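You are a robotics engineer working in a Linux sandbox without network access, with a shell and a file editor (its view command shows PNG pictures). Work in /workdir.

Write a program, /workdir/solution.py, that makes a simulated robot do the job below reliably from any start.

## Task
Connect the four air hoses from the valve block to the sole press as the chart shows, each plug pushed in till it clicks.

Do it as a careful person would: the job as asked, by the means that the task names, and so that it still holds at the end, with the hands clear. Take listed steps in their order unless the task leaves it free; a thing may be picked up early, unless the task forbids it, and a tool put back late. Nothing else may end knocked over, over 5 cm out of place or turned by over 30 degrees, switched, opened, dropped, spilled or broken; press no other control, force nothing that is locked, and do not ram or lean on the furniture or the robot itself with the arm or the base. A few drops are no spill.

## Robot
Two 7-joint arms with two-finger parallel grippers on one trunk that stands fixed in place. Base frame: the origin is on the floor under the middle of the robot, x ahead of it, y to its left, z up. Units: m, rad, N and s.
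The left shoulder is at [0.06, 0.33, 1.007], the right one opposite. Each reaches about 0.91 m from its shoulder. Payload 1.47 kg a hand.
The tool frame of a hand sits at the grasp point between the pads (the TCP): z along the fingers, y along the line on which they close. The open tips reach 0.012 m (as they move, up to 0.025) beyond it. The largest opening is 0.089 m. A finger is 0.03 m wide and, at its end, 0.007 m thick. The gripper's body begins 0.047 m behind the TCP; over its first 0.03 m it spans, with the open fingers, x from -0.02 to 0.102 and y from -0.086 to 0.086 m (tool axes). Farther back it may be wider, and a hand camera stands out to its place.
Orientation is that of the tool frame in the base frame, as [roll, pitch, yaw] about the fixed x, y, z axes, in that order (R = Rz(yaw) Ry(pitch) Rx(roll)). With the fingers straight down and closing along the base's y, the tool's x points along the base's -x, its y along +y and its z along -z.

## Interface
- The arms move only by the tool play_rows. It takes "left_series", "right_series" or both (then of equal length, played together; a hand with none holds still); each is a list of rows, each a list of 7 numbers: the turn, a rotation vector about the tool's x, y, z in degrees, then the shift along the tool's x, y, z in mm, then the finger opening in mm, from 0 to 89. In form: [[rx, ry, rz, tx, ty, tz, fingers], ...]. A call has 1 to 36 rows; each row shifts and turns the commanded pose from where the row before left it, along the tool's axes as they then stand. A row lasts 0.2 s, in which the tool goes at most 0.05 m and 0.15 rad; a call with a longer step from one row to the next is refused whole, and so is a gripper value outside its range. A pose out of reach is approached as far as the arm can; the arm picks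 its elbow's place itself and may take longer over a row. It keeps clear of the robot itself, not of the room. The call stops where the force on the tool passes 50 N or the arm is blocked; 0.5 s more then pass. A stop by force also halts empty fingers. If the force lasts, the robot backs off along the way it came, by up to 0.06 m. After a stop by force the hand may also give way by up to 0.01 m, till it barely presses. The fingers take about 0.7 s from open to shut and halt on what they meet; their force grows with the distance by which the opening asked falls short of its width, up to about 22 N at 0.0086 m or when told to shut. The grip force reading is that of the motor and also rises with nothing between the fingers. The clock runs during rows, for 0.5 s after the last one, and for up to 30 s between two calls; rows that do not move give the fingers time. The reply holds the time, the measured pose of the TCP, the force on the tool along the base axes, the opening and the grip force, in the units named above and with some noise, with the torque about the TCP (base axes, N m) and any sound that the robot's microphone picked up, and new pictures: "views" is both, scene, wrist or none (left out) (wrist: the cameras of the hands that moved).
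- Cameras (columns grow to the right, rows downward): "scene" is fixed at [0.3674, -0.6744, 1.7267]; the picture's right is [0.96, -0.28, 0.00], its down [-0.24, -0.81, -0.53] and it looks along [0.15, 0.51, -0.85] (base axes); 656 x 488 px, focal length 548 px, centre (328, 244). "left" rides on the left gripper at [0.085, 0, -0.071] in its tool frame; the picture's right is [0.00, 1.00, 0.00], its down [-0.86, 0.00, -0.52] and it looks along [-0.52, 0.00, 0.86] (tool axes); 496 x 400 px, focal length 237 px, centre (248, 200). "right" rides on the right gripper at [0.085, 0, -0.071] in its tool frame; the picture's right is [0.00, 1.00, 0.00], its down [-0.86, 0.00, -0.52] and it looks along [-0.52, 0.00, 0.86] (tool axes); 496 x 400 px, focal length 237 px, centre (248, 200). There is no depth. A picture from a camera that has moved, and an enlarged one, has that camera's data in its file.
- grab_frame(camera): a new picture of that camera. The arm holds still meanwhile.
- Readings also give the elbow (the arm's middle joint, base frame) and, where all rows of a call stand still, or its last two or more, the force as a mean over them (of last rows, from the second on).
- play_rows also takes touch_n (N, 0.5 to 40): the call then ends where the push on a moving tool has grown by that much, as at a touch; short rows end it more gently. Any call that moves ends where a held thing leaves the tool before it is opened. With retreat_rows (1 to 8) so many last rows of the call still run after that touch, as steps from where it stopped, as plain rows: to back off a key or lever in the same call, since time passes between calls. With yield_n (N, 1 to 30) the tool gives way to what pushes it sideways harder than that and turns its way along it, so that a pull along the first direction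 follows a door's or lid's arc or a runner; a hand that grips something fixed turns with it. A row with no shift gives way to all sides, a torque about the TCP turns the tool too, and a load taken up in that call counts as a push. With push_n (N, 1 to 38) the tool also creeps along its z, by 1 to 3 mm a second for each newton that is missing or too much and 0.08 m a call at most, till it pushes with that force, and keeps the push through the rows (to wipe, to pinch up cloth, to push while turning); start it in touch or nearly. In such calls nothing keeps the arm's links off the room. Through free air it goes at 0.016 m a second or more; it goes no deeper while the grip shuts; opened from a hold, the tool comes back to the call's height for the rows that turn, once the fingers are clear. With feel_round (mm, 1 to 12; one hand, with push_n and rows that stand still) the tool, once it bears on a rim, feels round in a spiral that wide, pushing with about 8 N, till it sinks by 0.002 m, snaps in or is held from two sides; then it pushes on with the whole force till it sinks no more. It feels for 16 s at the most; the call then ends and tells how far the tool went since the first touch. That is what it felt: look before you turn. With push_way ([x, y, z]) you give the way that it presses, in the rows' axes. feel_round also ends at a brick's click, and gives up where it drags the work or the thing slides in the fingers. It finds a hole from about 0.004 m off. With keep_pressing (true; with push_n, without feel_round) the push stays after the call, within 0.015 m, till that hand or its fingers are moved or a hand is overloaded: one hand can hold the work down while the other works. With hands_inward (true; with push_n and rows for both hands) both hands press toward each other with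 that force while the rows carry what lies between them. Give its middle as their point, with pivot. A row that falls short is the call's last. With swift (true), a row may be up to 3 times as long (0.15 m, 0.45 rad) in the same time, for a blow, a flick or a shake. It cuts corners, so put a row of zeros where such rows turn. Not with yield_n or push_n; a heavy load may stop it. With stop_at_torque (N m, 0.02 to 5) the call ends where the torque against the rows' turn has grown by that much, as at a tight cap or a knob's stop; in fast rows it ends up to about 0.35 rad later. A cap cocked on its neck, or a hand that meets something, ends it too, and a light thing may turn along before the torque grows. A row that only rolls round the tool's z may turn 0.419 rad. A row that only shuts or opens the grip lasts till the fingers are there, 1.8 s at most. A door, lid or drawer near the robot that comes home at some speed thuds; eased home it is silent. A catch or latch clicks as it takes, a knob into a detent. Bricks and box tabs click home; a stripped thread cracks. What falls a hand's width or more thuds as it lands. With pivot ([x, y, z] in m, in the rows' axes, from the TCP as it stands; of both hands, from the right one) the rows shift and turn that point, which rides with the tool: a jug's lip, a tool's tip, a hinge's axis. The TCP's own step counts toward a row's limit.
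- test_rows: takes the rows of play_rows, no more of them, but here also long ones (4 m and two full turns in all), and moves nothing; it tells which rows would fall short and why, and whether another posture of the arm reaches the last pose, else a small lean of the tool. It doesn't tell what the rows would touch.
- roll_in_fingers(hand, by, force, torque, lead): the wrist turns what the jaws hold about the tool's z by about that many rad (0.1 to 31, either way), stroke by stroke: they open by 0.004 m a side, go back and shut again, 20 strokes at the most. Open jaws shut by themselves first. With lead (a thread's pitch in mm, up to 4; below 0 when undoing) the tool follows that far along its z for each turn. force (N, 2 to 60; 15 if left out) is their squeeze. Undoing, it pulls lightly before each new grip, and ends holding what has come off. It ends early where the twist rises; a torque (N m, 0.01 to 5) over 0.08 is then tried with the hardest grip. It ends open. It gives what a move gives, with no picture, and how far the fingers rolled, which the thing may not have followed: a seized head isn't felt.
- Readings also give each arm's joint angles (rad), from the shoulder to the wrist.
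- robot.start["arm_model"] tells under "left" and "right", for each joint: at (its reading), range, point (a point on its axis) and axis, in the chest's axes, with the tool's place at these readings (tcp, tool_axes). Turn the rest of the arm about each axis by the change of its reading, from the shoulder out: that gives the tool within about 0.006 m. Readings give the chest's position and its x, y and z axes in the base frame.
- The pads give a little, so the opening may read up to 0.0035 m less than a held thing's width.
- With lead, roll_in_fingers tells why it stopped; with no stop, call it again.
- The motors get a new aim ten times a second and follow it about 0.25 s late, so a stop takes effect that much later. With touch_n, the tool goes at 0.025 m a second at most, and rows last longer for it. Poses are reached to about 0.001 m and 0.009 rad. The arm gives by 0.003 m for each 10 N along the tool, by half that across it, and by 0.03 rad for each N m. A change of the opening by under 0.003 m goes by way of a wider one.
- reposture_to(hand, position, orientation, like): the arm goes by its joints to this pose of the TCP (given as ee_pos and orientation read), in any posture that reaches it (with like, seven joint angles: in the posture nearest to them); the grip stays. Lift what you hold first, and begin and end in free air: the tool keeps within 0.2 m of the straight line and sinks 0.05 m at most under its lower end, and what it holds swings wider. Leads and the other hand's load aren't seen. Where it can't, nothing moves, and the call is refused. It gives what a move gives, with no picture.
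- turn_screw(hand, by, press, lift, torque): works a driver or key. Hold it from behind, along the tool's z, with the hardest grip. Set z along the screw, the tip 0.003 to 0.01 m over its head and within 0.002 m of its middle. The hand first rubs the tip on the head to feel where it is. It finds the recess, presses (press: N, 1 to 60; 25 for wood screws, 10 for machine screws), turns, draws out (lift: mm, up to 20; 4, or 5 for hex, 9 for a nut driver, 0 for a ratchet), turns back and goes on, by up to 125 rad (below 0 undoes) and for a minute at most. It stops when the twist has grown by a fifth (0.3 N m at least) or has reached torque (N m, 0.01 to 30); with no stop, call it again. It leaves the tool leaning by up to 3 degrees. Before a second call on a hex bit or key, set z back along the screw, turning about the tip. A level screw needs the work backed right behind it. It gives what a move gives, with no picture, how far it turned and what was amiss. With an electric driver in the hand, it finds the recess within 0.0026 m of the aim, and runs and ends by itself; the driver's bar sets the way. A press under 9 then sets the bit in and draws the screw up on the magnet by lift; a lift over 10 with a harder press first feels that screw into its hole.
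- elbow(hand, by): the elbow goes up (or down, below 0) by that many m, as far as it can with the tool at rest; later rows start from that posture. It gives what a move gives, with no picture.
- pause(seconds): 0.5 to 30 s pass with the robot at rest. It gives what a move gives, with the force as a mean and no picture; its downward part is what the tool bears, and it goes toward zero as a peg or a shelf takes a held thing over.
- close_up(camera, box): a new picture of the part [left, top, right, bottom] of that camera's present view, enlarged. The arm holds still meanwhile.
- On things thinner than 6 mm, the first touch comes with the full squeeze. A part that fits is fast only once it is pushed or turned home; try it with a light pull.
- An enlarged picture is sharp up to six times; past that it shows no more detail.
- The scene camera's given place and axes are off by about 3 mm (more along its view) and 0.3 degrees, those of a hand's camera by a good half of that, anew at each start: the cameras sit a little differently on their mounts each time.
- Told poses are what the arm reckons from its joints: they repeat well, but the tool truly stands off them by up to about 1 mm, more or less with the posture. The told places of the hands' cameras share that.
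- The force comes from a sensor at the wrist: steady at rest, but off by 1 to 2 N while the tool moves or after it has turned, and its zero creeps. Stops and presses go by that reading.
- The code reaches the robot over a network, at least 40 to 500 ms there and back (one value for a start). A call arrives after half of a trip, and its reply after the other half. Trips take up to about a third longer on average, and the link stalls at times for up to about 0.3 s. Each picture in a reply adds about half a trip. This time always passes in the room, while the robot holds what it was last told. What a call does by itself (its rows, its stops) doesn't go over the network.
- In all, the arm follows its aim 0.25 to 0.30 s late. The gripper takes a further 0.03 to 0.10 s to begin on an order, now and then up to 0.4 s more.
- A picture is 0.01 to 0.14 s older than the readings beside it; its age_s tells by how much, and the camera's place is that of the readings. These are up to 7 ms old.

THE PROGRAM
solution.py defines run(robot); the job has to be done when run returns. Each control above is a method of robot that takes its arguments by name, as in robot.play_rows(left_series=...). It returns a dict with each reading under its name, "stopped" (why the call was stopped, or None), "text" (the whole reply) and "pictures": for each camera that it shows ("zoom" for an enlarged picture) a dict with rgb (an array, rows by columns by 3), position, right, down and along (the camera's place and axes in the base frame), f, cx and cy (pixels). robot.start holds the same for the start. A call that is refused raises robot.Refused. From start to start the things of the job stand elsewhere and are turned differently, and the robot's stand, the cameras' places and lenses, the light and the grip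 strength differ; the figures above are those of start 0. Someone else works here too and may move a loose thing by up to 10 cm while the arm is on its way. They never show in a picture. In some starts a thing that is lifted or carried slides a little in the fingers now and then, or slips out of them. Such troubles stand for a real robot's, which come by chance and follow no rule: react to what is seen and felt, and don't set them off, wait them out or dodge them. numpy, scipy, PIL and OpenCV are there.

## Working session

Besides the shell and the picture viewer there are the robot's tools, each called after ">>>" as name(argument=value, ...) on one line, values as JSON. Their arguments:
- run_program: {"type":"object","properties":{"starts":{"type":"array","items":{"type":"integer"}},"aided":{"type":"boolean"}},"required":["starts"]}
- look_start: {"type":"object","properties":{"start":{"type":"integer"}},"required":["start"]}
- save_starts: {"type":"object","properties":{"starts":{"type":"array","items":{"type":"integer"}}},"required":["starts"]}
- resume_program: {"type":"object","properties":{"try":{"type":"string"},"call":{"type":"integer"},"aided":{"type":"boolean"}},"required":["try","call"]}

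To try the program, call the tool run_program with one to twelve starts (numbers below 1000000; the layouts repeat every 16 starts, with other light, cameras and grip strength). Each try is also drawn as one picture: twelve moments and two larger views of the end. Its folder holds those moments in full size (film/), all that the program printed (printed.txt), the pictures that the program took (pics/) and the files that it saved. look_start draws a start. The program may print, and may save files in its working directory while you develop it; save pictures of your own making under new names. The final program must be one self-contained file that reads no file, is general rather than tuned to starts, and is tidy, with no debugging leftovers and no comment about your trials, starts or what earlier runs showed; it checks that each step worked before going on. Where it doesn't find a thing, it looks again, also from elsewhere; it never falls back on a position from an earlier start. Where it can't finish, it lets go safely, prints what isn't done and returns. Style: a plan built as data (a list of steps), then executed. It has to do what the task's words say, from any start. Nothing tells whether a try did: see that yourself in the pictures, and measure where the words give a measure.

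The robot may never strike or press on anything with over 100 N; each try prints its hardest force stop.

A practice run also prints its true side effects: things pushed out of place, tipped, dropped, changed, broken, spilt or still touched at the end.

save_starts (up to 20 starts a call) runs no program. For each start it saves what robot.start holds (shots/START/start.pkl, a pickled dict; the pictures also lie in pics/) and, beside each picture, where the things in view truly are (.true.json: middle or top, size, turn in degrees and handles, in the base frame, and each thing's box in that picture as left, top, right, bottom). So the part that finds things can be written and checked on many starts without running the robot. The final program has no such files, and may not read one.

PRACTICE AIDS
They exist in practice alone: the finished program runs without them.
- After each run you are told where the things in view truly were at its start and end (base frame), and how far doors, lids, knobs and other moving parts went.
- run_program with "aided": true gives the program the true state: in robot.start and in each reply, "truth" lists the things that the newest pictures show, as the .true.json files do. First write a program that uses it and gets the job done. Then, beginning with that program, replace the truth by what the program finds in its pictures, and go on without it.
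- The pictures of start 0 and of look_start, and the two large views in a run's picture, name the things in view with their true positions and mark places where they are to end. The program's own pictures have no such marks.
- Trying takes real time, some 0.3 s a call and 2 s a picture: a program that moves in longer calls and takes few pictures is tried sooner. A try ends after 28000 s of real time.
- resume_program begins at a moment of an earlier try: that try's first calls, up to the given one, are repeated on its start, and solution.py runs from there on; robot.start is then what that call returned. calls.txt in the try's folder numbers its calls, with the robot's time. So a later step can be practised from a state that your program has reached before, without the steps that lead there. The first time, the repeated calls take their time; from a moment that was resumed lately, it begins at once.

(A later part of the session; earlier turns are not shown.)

>>> run_program(starts=[0,1,2,3,4,5])

```text
start 0: the program ran to its end; ended at 610 s after 361 calls; force stops 0; side effects: none; picture: runs/015_start0/film.png
truly, at the start (base frame, m): green air hose middle [0.513, 0.108, 0.743]; green hose plug middle [0.475, 0.364, 0.747], turned -6.0 degrees; green hose plug middle [0.55, -0.151, 0.747], turned -8.0 degrees; red air hose middle [0.566, 0.103, 0.743]; red hose plug middle [0.566, 0.3, 0.747], turned -139.0 degrees; red hose plug middle [0.565, -0.095, 0.747], turned -127.0 degrees; blue air hose middle [0.48, 0.001, 0.743]; blue hose plug middle [0.534, 0.293, 0.747], turned 176.0 degrees; blue hose plug middle [0.456, -0.293, 0.747], turned 148.0 degrees; yellow air hose middle [0.523, -0.271, 0.743]; yellow hose plug middle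 [0.506, -0.064, 0.747], turned -132.0 degrees; yellow hose plug middle [0.539, -0.479, 0.747], turned -146.0 degrees
truly, at the end (base frame, m): green air hose middle [0.733, 0.027, 0.886]; green hose plug middle [0.654, 0.239, 0.812], turned -40.0 degrees; green hose plug middle [0.8, -0.19, 0.826], turned -159.0 degrees; red air hose middle [0.722, 0.093, 0.89]; red hose plug middle [0.654, 0.19, 0.812], turned -60.0 degrees; red hose plug middle [0.71, -0.017, 0.827], turned -150.0 degrees; blue air hose middle [0.713, -0.098, 0.852]; blue hose plug middle [0.654, 0.14, 0.811], turned -61.0 degrees; blue hose plug middle [0.714, -0.333, 0.826], turned -150.0 degrees; yellow air hose middle [0.681, -0.052, 0.876]; yellow hose plug middle [0.654, 0.09, 0.811], turned -32.0 degrees; yellow hose plug middle [0.62, -0.19, 0.827], turned -148.0 degrees
 changed by as much as was asked; the commanded pose now lies on the row's line, as far along as the tool got  []
   #328 grip right 0 [ 0.5519 -0.1587  0.7694] w 0.0161 21.8 q [ 0.64  0.82 -0.07  1.53 -0.57  1.37  2.5 ]
  #328 t=546 take -> P([-0.0131 -0.0002  0.0179] z=[ 0.709 -0.004  0.705])
     supports [0.96]
  #329 t=546 measure_held -> P([-0.0127  0.0004  0.018 ] z=[0.71  0.021 0.704])
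     supports [0.84]
  #333 t=553 measure_held -> P([-0.014   0.0002  0.0184] z=[0.717 0.01  0.697])
     socket [ 0.8011 -0.1895  0.8119] 0.92
     supports [0.42, 0.43, 0.34, 0.31, 0.35, 0.35, 0.44, 0.22, 0.34, 0.23, 0.13, 0.13, 0.41, 0.26, 0.42, 0.11, 0.11, 0.08, 0.15, 0.1, 0.08, 0.09, 0.1, 0.1, 0.18, 0.2, 0.13]
  #335 t=555 measure_held -> P([-0.014   0.      0.0184] z=[0.717 0.    0.697])
     socket [ 0.8001 -0.19    0.8124] 0.66
  #335 t=555 line_up -> [[ 0.8001 -0.19    0.8124], P([-0.014   0.      0.0184] z=[0.717 0.    0.697])]
      aim-pose [-0.7 -1.3  0.2] pos [ 0.7786 -0.1979  0.8468] F [-0.05  0.76  0.59] w 0.0161 21.4
      aim-pose [-0.5 -1.1 -0.5] pos [ 0.7784 -0.1981  0.8425] F [-0.48  0.25  2.09] w 0.0161 21.8
      aim-pose [-0.6 -1.2 -1.2] pos [ 0.7783 -0.1982  0.8417] F [-0.34 -0.03  3.44] w 0.0161 22.2
      aim-pose [-1.2 -1.7 -1.9] pos [ 0.7784 -0.198   0.8409] F [-0.98 -0.36  4.57] w 0.0161 22.2
      aim-pose [-1.9 -2.1 -3.8] pos [ 0.7782 -0.1981  0.8406] F [1.01 0.35 5.05] w 0.0161 22.1
      aim-pose [-1.9 -2.2 -5.1] pos [ 0.778  -0.1983  0.8397] F [1.28 1.39 6.15] w 0.0161 21.5
      aim-pose [-2.1 -2.1 -6.8] pos [ 0.7781 -0.1983  0.8392] F [-0.88  0.41  8.15] w 0.0161 21.9
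      aim-pose [-2.8 -2.3 -8.5] pos [ 0.7779 -0.1983  0.8387] F [0.92 0.56 9.36] w 0.0161 22.2
      aim-pose [-2.8 -2.8 -9.9] pos [ 0.7777 -0.198   0.8379] F [-0.35  0.59 11.33] w 0.0161 22.0
      aim-pose [ -3.4  -2.9 -11.6] pos [ 0.7776 -0.1981  0.8374] F [-0.67  1.16 12.78] w 0.0161 22.2
   #349 play_rows None HEARD snap []
      aim-pose [-4.1 -2.7 -9.9] pos [ 0.7775 -0.1982  0.8335] F [ 2.98  1.55 10.83] w 0.0161 22.4
      aim-pose [-1.5 -2.2 -3. ] pos [ 0.7778 -0.1981  0.8338] F [1.59 0.41 5.44] w 0.0161 21.6
      aim-pose [-0.5 -1.9  0.2] pos [ 0.7782 -0.1983  0.834 ] F [-0.52  1.32  2.07] w 0.0161 22.1
  #351 t=575 push -> True
  #351 t=575 push_home -> True
   #352 grip right 0.024 [ 0.7785 -0.1992  0.8339] w 0.0236 0.0 q [-0.04  0.77  0.34  1.7   0.68 -0.12  2.21]
  #361 t=610 inspect -> None
All four hoses are connected.
calls 361 clock 610.2 real 728

start 1: the program ran to its end; ended at 641 s after 375 calls; force stops 0; side effects: none; picture: runs/015_start1/film.png
truly, at the start (base frame, m): green air hose middle [0.45, -0.089, 0.743]; green hose plug middle [0.449, 0.178, 0.747], turned -3.0 degrees; green hose plug middle [0.454, -0.357, 0.747], turned 2.0 degrees; red air hose middle [0.55, 0.031, 0.743]; red hose plug middle [0.551, 0.229, 0.747], turned -143.0 degrees; red hose plug middle [0.55, -0.167, 0.747], turned -121.0 degrees; blue air hose middle [0.471, -0.182, 0.743]; blue hose plug middle [0.488, 0.115, 0.747], turned 167.0 degrees; blue hose plug middle [0.454, -0.48, 0.747], turned 168.0 degrees; yellow air hose middle [0.511, -0.204, 0.743]; yellow hose plug middle [0.51, 0.003, 0.747], turned -137.0 degrees; yellow hose plug middle [0.511, -0.412, 0.747], turned -150.0 degrees
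truly, at the end (base frame, m): green air hose middle [0.733, -0.023, 0.875]; green hose plug middle [0.655, 0.189, 0.811], turned 120.0 degrees; green hose plug middle [0.8, -0.24, 0.826], turned -161.0 degrees; red air hose middle [0.728, 0.042, 0.862]; red hose plug middle [0.654, 0.14, 0.811], turned -60.0 degrees; red hose plug middle [0.711, -0.067, 0.827], turned -160.0 degrees; blue air hose middle [0.646, -0.157, 0.847]; blue hose plug middle [0.654, 0.088, 0.811], turned 49.0 degrees; blue hose plug middle [0.713, -0.382, 0.827], turned -139.0 degrees; yellow air hose middle [0.632, -0.111, 0.85]; yellow hose plug middle [0.654, 0.039, 0.811], turned -61.0 degrees; yellow hose plug middle [0.621, -0.24, 0.827], turned -132.0 degrees
0.659  0.752  0.011])
  #336 t=569 crowded -> False
   #339 play_rows stopped in row 15 (right hand): the force on the tool changed by as much as was asked; the commanded pose now lies on the row's line, as far along as the tool got  []
   #341 grip right 0 [ 0.4766 -0.0006  0.7692] w 0.0161 21.7 q [ 0.26  0.71  0.16  1.76  0.74  1.11 -2.38]
  #341 t=578 take -> P([-0.0129  0.0002  0.0182] z=[ 0.704 -0.003  0.71 ])
     supports [0.94]
  #342 t=578 measure_held -> P([-0.0128  0.0007  0.0182] z=[ 0.703 -0.003  0.711])
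     supports [0.89]
  #346 t=585 measure_held -> P([-0.014   0.0009  0.0183] z=[ 0.707 -0.002  0.707])
     socket [0.6542 0.1902 0.7965] 0.8
     supports [0.85]
  #348 t=587 measure_held -> P([-0.0132  0.0006  0.0184] z=[0.712 0.001 0.703])
     socket [0.655  0.1903 0.7961] 0.71
  #348 t=587 line_up -> [[0.655  0.1903 0.7961], P([-0.0132  0.0006  0.0184] z=[0.712 0.001 0.703])]
      aim-pose [ 0.6 -1.  -0.1] pos [0.633  0.1895 0.8303] F [-2.17  0.52 -1.1 ] w 0.0161 21.9
      aim-pose [ 0.7 -1.  -1.2] pos [0.6329 0.1895 0.8264] F [-3.23 -0.4   1.76] w 0.0161 21.8
      aim-pose [ 0.6 -1.6 -2.2] pos [0.6323 0.1895 0.8259] F [-2.13  1.13  2.2 ] w 0.0161 22.0
      aim-pose [ 0.3 -1.8 -2.9] pos [0.6323 0.1897 0.8251] F [-2.11  0.85  3.03] w 0.0161 21.8
      aim-pose [-0.  -1.8 -4.3] pos [0.6322 0.1894 0.8243] F [-1.55  1.43  3.77] w 0.0161 22.4
      aim-pose [-0.2 -2.2 -5.9] pos [0.6322 0.1897 0.8237] F [-1.96  1.31  5.32] w 0.0161 22.2
      aim-pose [-0.6 -2.3 -7.6] pos [0.6322 0.1897 0.8232] F [-2.56  0.33  6.78] w 0.0161 21.4
      aim-pose [-1.  -2.2 -9.3] pos [0.632  0.1891 0.8227] F [-0.99  0.6   8.18] w 0.0161 22.1
      aim-pose [ -0.9  -2.7 -10.7] pos [0.6319 0.1892 0.8219] F [-3.01 -0.26 10.17] w 0.0161 21.6
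   #361 play_rows None HEARD snap []
      aim-pose [-1.5 -3.3 -9.5] pos [0.6318 0.1892 0.8185] F [0.41 2.29 8.58] w 0.0161 21.6
      aim-pose [ 0.4 -1.7 -2.8] pos [0.6321 0.1894 0.8186] F [-1.76  1.61  3.12] w 0.0161 22.4
      aim-pose [ 1.  -0.9  0. ] pos [0.6322 0.1895 0.8187] F [-2.25  1.17  1.45] w 0.0161 22.1
      aim-pose [ 1.3 -0.4  1.7] pos [0.6323 0.1895 0.8188] F [-1.26  1.97 -1.7 ] w 0.0161 22.0
  #364 t=608 push -> True
  #364 t=608 push_home -> True
   #365 grip right 0.024 [0.6326 0.1898 0.8199] w 0.0235 0.0 q [ 1.05  1.   -0.35  1.24 -0.69  0.52 -1.67]
   #372 REFUSED reposture_to it found no way there; nothing moved
  #375 t=641 inspect -> None
All four hoses are connected.
calls 375 clock 640.9 real 733

start 2: the program ran to its end; ended at 72 s after 37 calls; force stops 0; side effects: none; picture: runs/015_start2/film.png
truly, at the start (base frame, m): green air hose middle [0.374, 0.172, 0.744]; green hose plug middle [0.416, 0.435, 0.747], turned -150.0 degrees; green hose plug middle [0.33, -0.09, 0.747], turned 24.0 degrees; red air hose middle [0.466, 0.222, 0.743]; red hose plug middle [0.464, 0.42, 0.747], turned -142.0 degrees; red hose plug middle [0.469, 0.024, 0.747], turned -120.0 degrees; blue air hose middle [0.379, -0.054, 0.743]; blue hose plug middle [0.407, 0.24, 0.748], turned -105.0 degrees; blue hose plug middle [0.37, -0.351, 0.747], turned -170.0 degrees; yellow air hose middle [0.414, -0.219, 0.743]; yellow hose plug middle [0.403, -0.011, 0.747], turned -134.0 degrees; yellow hose plug middle [0.423, -0.426, 0.747], turned -147.0 degrees
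truly, at the end (base frame, m): green air hose middle [0.374, 0.172, 0.744]; green hose plug middle [0.416, 0.435, 0.747], turned -150.0 degrees; green hose plug middle [0.33, -0.09, 0.747], turned 24.0 degrees; red air hose middle [0.466, 0.222, 0.743]; red hose plug middle [0.464, 0.42, 0.747], turned -142.0 degrees; red hose plug middle [0.469, 0.024, 0.747], turned -120.0 degrees; blue air hose middle [0.379, -0.054, 0.743]; blue hose plug middle [0.407, 0.24, 0.748], turned -105.0 degrees; blue hose plug middle [0.37, -0.351, 0.747], turned -170.0 degrees; yellow air hose middle [0.414, -0.219, 0.743]; yellow hose plug middle [0.403, -0.011, 0.747], turned -134.0 degrees; yellow hose plug middle [0.423, -0.426, 0.747], turned -147.0 degrees
  #4 t=8 mount_offset -> None
  #6 t=10 mount_offset -> None
  #8 t=12 mount_offset -> None
  #10 t=15 mount_offset -> [-0.0004  0.0002 -0.001 ]
  #14 t=19 mount_offset -> None
  #16 t=22 mount_offset -> [-0.0006  0.0005  0.0019]
  #20 t=28 find_fixture -> P([0.5547 0.2652 0.741 ] z=[0. 0. 1.])
  #23 t=35 find_fixture -> P([ 0.6111 -0.0902  0.7411] z=[0. 0. 1.])
No hose is connected: the chart can't be read.
calls 37 clock 72.1 real 65

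start 3: the program ran to its end; ended at 61 s after 29 calls; force stops 0; side effects: none; picture: runs/015_start3/film.png
truly, at the start (base frame, m): green air hose middle [0.5, 0.262, 0.747]; green hose plug middle [0.458, 0.513, 0.747], turned 1.0 degrees; green hose plug middle [0.411, 0.11, 0.747], turned 83.0 degrees; red air hose middle [0.567, 0.292, 0.743]; red hose plug middle [0.566, 0.49, 0.747], turned -147.0 degrees; red hose plug middle [0.567, 0.094, 0.747], turned -146.0 degrees; blue air hose middle [0.479, 0.117, 0.743]; blue hose plug middle [0.509, 0.412, 0.748], turned -102.0 degrees; blue hose plug middle [0.455, -0.18, 0.747], turned 175.0 degrees; yellow air hose middle [0.574, 0.025, 0.743]; yellow hose plug middle [0.579, 0.233, 0.747], turned -148.0 degrees; yellow hose plug middle [0.569, -0.183, 0.747], turned -157.0 degrees
truly, at the end (base frame, m): green air hose middle [0.5, 0.262, 0.747]; green hose plug middle [0.458, 0.513, 0.747], turned 1.0 degrees; green hose plug middle [0.411, 0.11, 0.747], turned 83.0 degrees; red air hose middle [0.567, 0.292, 0.743]; red hose plug middle [0.566, 0.49, 0.747], turned -147.0 degrees; red hose plug middle [0.567, 0.094, 0.747], turned -146.0 degrees; blue air hose middle [0.479, 0.117, 0.743]; blue hose plug middle [0.509, 0.412, 0.748], turned -102.0 degrees; blue hose plug middle [0.455, -0.18, 0.747], turned 175.0 degrees; yellow air hose middle [0.574, 0.025, 0.743]; yellow hose plug middle [0.579, 0.233, 0.747], turned -148.0 degrees; yellow hose plug middle [0.569, -0.183, 0.747], turned -157.0 degrees
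  #4 t=8 mount_offset -> [ 0.0005  0.0011 -0.0009]
  #8 t=12 mount_offset -> [-0.001  -0.0008 -0.0056]
  #12 t=17 find_fixture -> P([0.6533 0.3133 0.74  ] z=[0. 0. 1.])
  #15 t=24 find_fixture -> P([ 0.7087 -0.04    0.7404] z=[0. 0. 1.])
No hose is connected: the chart can't be read.
calls 29 clock 60.3 real 54

start 4: the program ran to its end; ended at 1801 s after 905 calls; force stops 0; side effects: none; picture: runs/015_start4/film.png
truly, at the start (base frame, m): green air hose middle [0.482, 0.152, 0.743]; green hose plug middle [0.453, 0.418, 0.747], turned -31.0 degrees; green hose plug middle [0.516, -0.112, 0.747], turned -11.0 degrees; red air hose middle [0.519, 0.236, 0.743]; red hose plug middle [0.519, 0.434, 0.747], turned -141.0 degrees; red hose plug middle [0.521, 0.038, 0.747], turned -119.0 degrees; blue air hose middle [0.446, 0.0, 0.743]; blue hose plug middle [0.448, 0.298, 0.747], turned 173.0 degrees; blue hose plug middle [0.444, -0.298, 0.747], turned 13.0 degrees; yellow air hose middle [0.489, -0.237, 0.747]; yellow hose plug middle [0.575, -0.051, 0.763], turned 155.0 degrees; yellow hose plug middle [0.44, -0.436, 0.747], turned -139.0 degrees
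truly, at the end (base frame, m): green air hose middle [0.578, 0.082, 0.808]; green hose plug middle [0.592, 0.253, 0.8], turned -112.0 degrees; green hose plug middle [0.514, -0.148, 0.747], turned -13.0 degrees; red air hose middle [0.674, 0.127, 0.857]; red hose plug middle [0.66, 0.033, 0.826], turned -30.0 degrees; red hose plug middle [0.605, 0.24, 0.81], turned 47.0 degrees; blue air hose middle [0.616, -0.059, 0.888]; blue hose plug middle [0.604, 0.189, 0.811], turned -50.0 degrees; blue hose plug middle [0.664, -0.283, 0.826], turned -140.0 degrees; yellow air hose middle [0.623, -0.004, 0.87]; yellow hose plug middle [0.604, 0.141, 0.811], turned -23.0 degrees; yellow hose plug middle [0.57, -0.14, 0.826], turned 180.0 degrees
#777 t=1543 best_routes -> []
#777 t=1543 STEP ('green', 'INNER', '1')
     supports [0.97]
  #780 t=1547 measure_plug green -> P([ 0.513  -0.1435  0.7475] z=[-0.217 -0.976  0.006])
  #784 t=1556 measure_plug green -> None
  #806 t=1603 find_plugs green -> [P([ 0.513  -0.1435  0.7475] z=[-0.217 -0.976  0.006])]
  #806 t=1603 best_routes -> []
  #807 t=1603 rests -> [P([ 0.4684 -0.1097  0.7469] z=[-0.135 -0.991 -0.   ]), P([ 0.4684 -0.1397  0.7469] z=[-0.125 -0.992 -0.   ]), P([ 0.4384 -0.1097  0.7469] z=[-0.164 -0.986 -0.   ])]
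  #807 t=1603 removals -> []
Setback: no hand can take the green plug as it lies.
#807 t=1603 STEP ('green', 'INNER', '1')
     supports [0.98]
  #810 t=1607 measure_plug green -> P([ 0.5131 -0.1438  0.748 ] z=[-0.221 -0.975  0.023])
  #817 t=1618 measure_plug green -> None
  #836 t=1659 find_plugs green -> [P([ 0.5131 -0.1438  0.748 ] z=[-0.221 -0.975  0.023])]
  #836 t=1659 best_routes -> []
  #837 t=1659 rests -> [P([ 0.4684 -0.1097  0.7469] z=[-0.135 -0.991 -0.   ]), P([ 0.4684 -0.1397  0.7469] z=[-0.125 -0.992 -0.   ]), P([ 0.4384 -0.1097  0.7469] z=[-0.164 -0.986 -0.   ])]
  #837 t=1659 removals -> []
Setback: no hand can take the green plug as it lies.
#837 t=1659 STEP ('green', 'INNER', '1')
     supports [0.97]
  #840 t=1664 measure_plug green -> P([ 0.5131 -0.1437  0.7477] z=[-0.216 -0.976  0.012])
  #847 t=1675 measure_plug green -> None
  #866 t=1719 find_plugs green -> [P([ 0.5131 -0.1437  0.7477] z=[-0.216 -0.976  0.012])]
  #866 t=1719 best_routes -> []
  #867 t=1719 rests -> [P([ 0.4684 -0.1097  0.7469] z=[-0.135 -0.991 -0.   ]), P([ 0.4684 -0.1397  0.7469] z=[-0.125 -0.992 -0.   ]), P([ 0.4384 -0.1097  0.7469] z=[-0.164 -0.986 -0.   ])]
  #867 t=1719 removals -> []
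Setback: no hand can take the green plug as it lies.
#867 t=1719 STEP ('green', 'INNER', '1')
     supports [0.98]
  #870 t=1724 measure_plug green -> P([ 0.513  -0.1435  0.7478] z=[-0.218 -0.976  0.012])
  #893 t=1771 find_plugs green -> [P([ 0.513  -0.1435  0.7478] z=[-0.218 -0.976  0.012])]
  #893 t=1771 best_routes -> []
  #894 t=1771 rests -> [P([ 0.4684 -0.1097  0.7469] z=[-0.135 -0.991 -0.   ]), P([ 0.4684 -0.1397  0.7469] z=[-0.125 -0.992 -0.   ]), P([ 0.4384 -0.1097  0.7469] z=[-0.164 -0.986 -0.   ])]
  #894 t=1771 removals -> []
Setback: no hand can take the green plug as it lies.
   #895 REFUSED reposture_to it found no way there; nothing moved
  #905 t=1800 inspect -> None
Not done: green to 1, green to INNER.
calls 905 clock 1800.5 real 1612

start 5: the program ran to its end; ended at 622 s after 353 calls; force stops 0; side effects: none; picture: runs/015_start5/film.png
truly, at the start (base frame, m): green air hose middle [0.349, 0.234, 0.743]; green hose plug middle [0.372, 0.501, 0.747], turned -8.0 degrees; green hose plug middle [0.327, -0.033, 0.747], turned -3.0 degrees; red air hose middle [0.453, 0.248, 0.743]; red hose plug middle [0.463, 0.446, 0.747], turned -146.0 degrees; red hose plug middle [0.445, 0.051, 0.747], turned -123.0 degrees; blue air hose middle [0.399, 0.152, 0.743]; blue hose plug middle [0.414, 0.45, 0.747], turned 167.0 degrees; blue hose plug middle [0.383, -0.145, 0.747], turned 168.0 degrees; yellow air hose middle [0.465, 0.001, 0.743]; yellow hose plug middle [0.487, 0.208, 0.747], turned -143.0 degrees; yellow hose plug middle [0.442, -0.205, 0.747], turned -156.0 degrees
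truly, at the end (base frame, m): green air hose middle [0.631, 0.177, 0.886]; green hose plug middle [0.554, 0.389, 0.811], turned -49.0 degrees; green hose plug middle [0.7, -0.039, 0.827], turned -159.0 degrees; red air hose middle [0.621, 0.239, 0.894]; red hose plug middle [0.554, 0.34, 0.811], turned -40.0 degrees; red hose plug middle [0.61, 0.133, 0.826], turned 151.0 degrees; blue air hose middle [0.612, 0.056, 0.859]; blue hose plug middle [0.554, 0.29, 0.81], turned -41.0 degrees; blue hose plug middle [0.614, -0.183, 0.827], turned -130.0 degrees; yellow air hose middle [0.581, 0.096, 0.876]; yellow hose plug middle [0.554, 0.24, 0.812], turned -50.0 degrees; yellow hose plug middle [0.52, -0.04, 0.827], turned -170.0 degrees
2 t=539 best_routes -> [R(left c3.1 l45 s200)]
     supports [0.99]
  #315 t=546 measure_plug green -> P([0.3444 0.0096 0.7488] z=[-0.558 -0.83   0.011])
     supports [0.99]
  #317 t=548 measure_plug green -> P([0.3443 0.0096 0.7484] z=[-0.558 -0.829  0.006])
  #317 t=548 crowded -> False
   #321 play_rows stopped in row 16 (left hand): the force on the tool changed by as much as was asked; the commanded pose now lies on the row's line, as far along as the tool got  []
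   #323 grip left 0 [0.3464 0.0124 0.7697] w 0.0161 19.9 q [ 0.38  0.37  0.14  2.33  1.07  0.87 -2.55]
  #323 t=558 take -> P([-0.0127  0.0003  0.0175] z=[ 0.707 -0.006  0.707])
     supports [0.96]
  #324 t=558 measure_held -> P([-0.0127 -0.      0.0176] z=[ 0.707 -0.013  0.707])
     supports [0.94]
  #328 t=567 measure_held -> P([-0.0139 -0.0002  0.0175] z=[ 0.715 -0.013  0.699])
     socket [ 0.7022 -0.0395  0.8127] 0.95
     supports [0.89]
  #330 t=568 measure_held -> P([-0.0143 -0.0001  0.0179] z=[ 0.712 -0.01   0.702])
     socket [ 0.7003 -0.0401  0.8137] 0.7
  #330 t=568 line_up -> [[ 0.7003 -0.0401  0.8137], P([-0.0143 -0.0001  0.0179] z=[ 0.712 -0.01   0.702])]
      aim-pose [0.6 1.7 1.3] pos [ 0.6785 -0.0474  0.8465] F [0.25 0.12 0.01] w 0.0161 19.5
      aim-pose [0.5 1.6 0.2] pos [ 0.6786 -0.0473  0.8426] F [-0.08  0.48  2.06] w 0.0161 19.5
      aim-pose [ 0.3  2.2 -0.5] pos [ 0.6783 -0.0476  0.8418] F [0.02 0.78 3.31] w 0.0161 20.0
      aim-pose [-0.1  2.4 -2.3] pos [ 0.6782 -0.0472  0.8414] F [1.47 0.29 4.9 ] w 0.0161 19.7
      aim-pose [-0.4  2.9 -3.5] pos [ 0.6784 -0.0474  0.8404] F [0.39 0.59 6.04] w 0.0161 19.6
      aim-pose [-0.7  3.2 -5.2] pos [ 0.6782 -0.0472  0.8399] F [1.28 0.1  7.89] w 0.0161 20.2
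      aim-pose [-0.8  3.5 -6.6] pos [ 0.6782 -0.0472  0.8391] F [0.51 0.48 9.56] w 0.0161 20.1
      aim-pose [-1.   3.8 -8.3] pos [ 0.678  -0.0471  0.8386] F [ 0.8  -0.33 10.88] w 0.0161 20.0
   #341 play_rows None HEARD snap []
      aim-pose [-1.5  4.3 -7. ] pos [ 0.6781 -0.0474  0.8351] F [ 2.09 -0.91  9.79] w 0.0161 19.3
      aim-pose [ 0.5  3.1 -0.3] pos [ 0.6784 -0.0475  0.8353] F [ 1.68 -0.1   3.02] w 0.0161 20.1
      aim-pose [1.2 2.8 1.7] pos [ 0.6786 -0.0476  0.8354] F [-0.66 -0.12  1.52] w 0.0161 19.8
  #343 t=586 push -> True
  #343 t=586 push_home -> True
   #344 grip left 0.024 [ 0.6794 -0.0469  0.8353] w 0.024 0.2 q [ 0.82  0.83 -0.19  1.41 -0.91  0.7  -1.43]
  #353 t=622 inspect -> None
All four hoses are connected.
calls 353 clock 622.0 real 721
```

```bash
cd /workdir; export OMP_NUM_THREADS=1; cat > dev/brief.sh <<'E'
#!/bin/bash
# brief.sh RUNGLOB : the notable lines of tries
for d in /workdir/runs/$1*; do echo "== $d"; grep -E "STEP|Setback|REFUSED|HEARD|stopped|False|None$|Not done|All four|No hose|calls|Trace|Error|crowded -> True|removals|short" $d/printed.txt | grep -vE "None HEARD snap \[\]|as much as was asked.* got  \[\]|crowded -> False|inspect ->" | cut -c1-${2:-170} | awk '/STEP/{printf "%s %s%s%s ", $1,$4,$5,""; nl=1; next} {if(nl)print ""; nl=0; print}' | head -${3:-40}; done
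E
chmod +x dev/brief.sh; dev/brief.sh 015 170 24; python dev/show.py 015_start2 cols=5 s=.7
```

```text
== /workdir/runs/015_start0
  #4 t=8 mount_offset -> None
  #10 t=15 mount_offset -> None
#33 ('yellow','4', #70 ('yellow','OUTER', #73 ('yellow','OUTER', 
  #78 t=110 removals -> [R(right c-1.5 l88 s0), R(right c-1.5 l-88 s0), R(right c-1.2 l88 s0), R(right c-1.2 l-88 s0)]
  #90 t=141 lay_down -> None
  #90 t=141 lay_aside -> None
#94 ('yellow','OUTER', #133 ('blue','3', #168 ('blue','TOE', #203 ('red','2', #240 ('red','HEEL', #241 ('red','HEEL', 
  #250 t=416 crowded -> True
#281 ('green','1', #316 ('green','INNER', 
All four hoses are connected.
calls 361 clock 610.2 real 728
== /workdir/runs/015_start1
#29 ('yellow','4', 
  #36 t=45 crowded -> True
#70 ('yellow','OUTER', #71 ('yellow','OUTER', 
   #73 REFUSED reposture_to it found no way there; nothing moved
  #77 t=109 removals -> [R(right c-1.5 l88 s0), R(right c-1.5 l-88 s0), R(right c-1.2 l88 s0), R(right c-1.2 l-88 s0)]
  #90 t=142 lay_down -> None
  #90 t=142 lay_aside -> None
#94 ('yellow','OUTER', 
  #103 t=177 crowded -> True
#136 ('blue','TOE', #174 ('blue','3', 
  #180 t=304 crowded -> True
#214 ('red','2', 
  #221 t=372 crowded -> True
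#253 ('red','HEEL', #292 ('green','INNER', #330 ('green','1', 
   #372 REFUSED reposture_to it found no way there; nothing moved
All four hoses are connected.
calls 375 clock 640.9 real 733
== /workdir/runs/015_start2
  #4 t=8 mount_offset -> None
  #6 t=10 mount_offset -> None
  #8 t=12 mount_offset -> None
  #14 t=19 mount_offset -> None
No hose is connected: the chart can't be read.
calls 37 clock 72.1 real 65
== /workdir/runs/015_start3
No hose is connected: the chart can't be read.
calls 29 clock 60.3 real 54
== /workdir/runs/015_start4
  #4 t=9 mount_offset -> None
  #10 t=18 mount_offset -> None
#36 ('yellow','4', #74 ('yellow','OUTER', #77 ('yellow','OUTER', 
  #105 t=197 push -> False
  #106 t=197 push_home -> False
#129 ('blue','3', 
  #136 t=254 crowded -> True
#169 ('blue','TOE', #202 ('red','HEEL', 
  #231 t=444 crowded -> True
#267 ('red','2', #268 ('red','2', 
  #277 t=538 crowded -> True
#307 ('green','1', 
  #310 t=607 measure_plug green -> None
#334 ('green','1', 
  #361 t=704 removals -> []
Setback: no hand can take the green plug as it lies.
#361 ('green','1', 
  #368 t=717 measure_plug green -> None
  #391 t=761 removals -> []
Setback: no hand can take the green plug as it lies.
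#391 ('green','1', 
  #398 t=775 measure_plug green -> None
  #421 t=820 removals -> []
Setback: no hand can take the green plug as it lies.
== /workdir/runs/015_start5
#29 ('yellow','4', #66 ('yellow','OUTER', #67 ('yellow','OUTER', 
  #72 t=112 removals -> [R(left c-1.5 l88 s0), R(right c-1.5 l88 s0), R(left c-1.5 l-88 s0), R(right c-1.5 l-88 s0)]
  #85 t=146 lay_down -> None
  #85 t=146 lay_aside -> None
#89 ('yellow','OUTER', #126 ('blue','3', #166 ('blue','TOE', #200 ('red','2', #235 ('red','HEEL', 
  #241 t=423 crowded -> True
#274 ('green','1', #309 ('green','INNER', 
All four hoses are connected.
calls 353 clock 622.0 real 721
```

View /tmp/m.png

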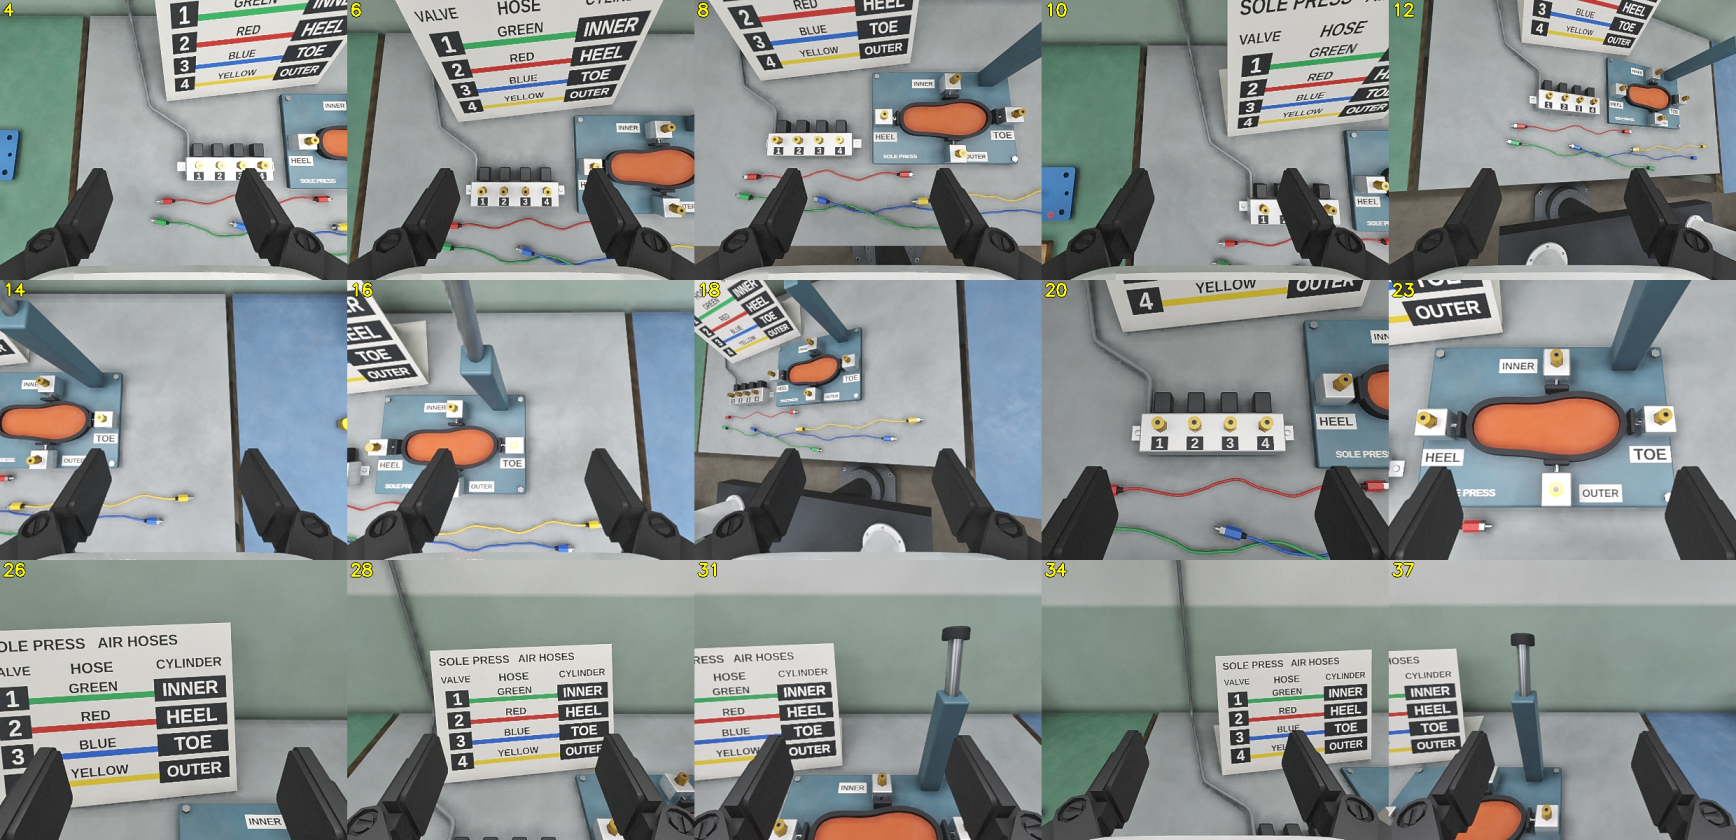

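```bash
cd /workdir; export OMP_NUM_THREADS=1; python dev/show.py 015_start0 70-76 95 241 cols=4 s=.9; cp /tmp/m.png /tmp/a.png;  python dev/show.py 015_start4 75-80 106 108 110 204-231 268 305-335 cols=5 s=.75; grep -E "^ +#(3[3-9]|4[0-9]|7[0-9]) .*(find_plugs|best_routes|measure_plug)" runs/015_start0/printed.txt | cut -c1-200;  awk '/^#202/,/^#361/' runs/015_start4/printed.txt | grep -E "STEP|find_plugs|best_routes|measure_plug" | cut -c1-200
```

```text
  #33 t=40 find_plugs green -> [P([0.4738 0.3567 0.7472] z=[0.105 0.995 0.   ]), P([ 0.5522 -0.14    0.7472] z=[-0.174 -0.985  0.   ])]
  #35 t=40 find_plugs yellow -> [P([ 0.507  -0.0625  0.7472] z=[0.035 0.999 0.   ]), P([ 0.5388 -0.4732  0.7472] z=[ 0.105 -0.995  0.   ])]
  #35 t=40 best_routes -> [R(right c1.5 l45 s150)]
  #38 t=49 measure_plug yellow -> P([ 0.5055 -0.0687  0.7493] z=[-0.079  0.997  0.023])
  #40 t=51 measure_plug yellow -> P([ 0.5059 -0.0687  0.748 ] z=[-0.078  0.997  0.013])
  #73 t=102 find_plugs yellow -> [P([ 0.5702 -0.2012  0.7472] z=[-0.438 -0.899  0.   ])]
  #73 t=102 best_routes -> []
  #76 t=106 measure_plug yellow -> P([ 0.5659 -0.2078  0.7532] z=[-0.428 -0.893 -0.137])
  #77 t=110 find_plugs yellow -> [P([ 0.5659 -0.2078  0.7532] z=[-0.428 -0.893 -0.137])]
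  #77 t=110 best_routes -> []
#202 t=388 STEP ('red', 'HEEL', '2')
  #226 t=433 find_plugs red -> [P([0.5211 0.4276 0.748 ] z=[-0.105  0.995  0.   ])]
  #226 t=433 best_routes -> [R(left c6.7 l45 s230), R(left c6.9 l53 s160), R(left c7.8 l38 s240)]
  #229 t=441 measure_plug red -> P([0.5197 0.4296 0.7495] z=[-0.062  0.998  0.01 ])
  #231 t=444 measure_plug red -> P([0.5194 0.4298 0.7491] z=[-0.065  0.998  0.01 ])
#267 t=517 STEP ('red', '2', 'HEEL')
  #268 t=517 find_plugs red -> [P([0.5498 0.2346 0.748 ] z=[-0.848  0.53   0.   ])]
  #268 t=517 best_routes -> []
#268 t=517 STEP ('red', '2', 'HEEL')
  #271 t=522 measure_plug red -> P([0.5443 0.2432 0.7628] z=[-0.709  0.288 -0.644])
  #272 t=527 find_plugs red -> [P([0.5443 0.2432 0.7628] z=[-0.709  0.288 -0.644])]
  #272 t=527 best_routes -> [R(left c2.5 l45 s140)]
  #275 t=535 measure_plug red -> P([0.5436 0.244  0.762 ] z=[-0.707  0.295 -0.643])
  #277 t=538 measure_plug red -> P([0.5432 0.2448 0.7639] z=[-0.648  0.287 -0.706])
#307 t=602 STEP ('green', '1', 'INNER')
  #310 t=607 measure_plug green -> None
  #334 t=654 find_plugs green -> [P([ 0.5145 -0.1395  0.748 ] z=[-0.174 -0.985  0.   ])]
  #334 t=654 best_routes -> []
#334 t=654 STEP ('green', '1', 'INNER')
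  #337 t=658 measure_plug green -> P([ 0.5133 -0.1438  0.7477] z=[-0.219 -0.975  0.015])
  #360 t=704 find_plugs green -> [P([ 0.5133 -0.1438  0.7477] z=[-0.219 -0.975  0.015])]
  #360 t=704 best_routes -> []
#361 t=704 STEP ('green', '1', 'INNER')
```

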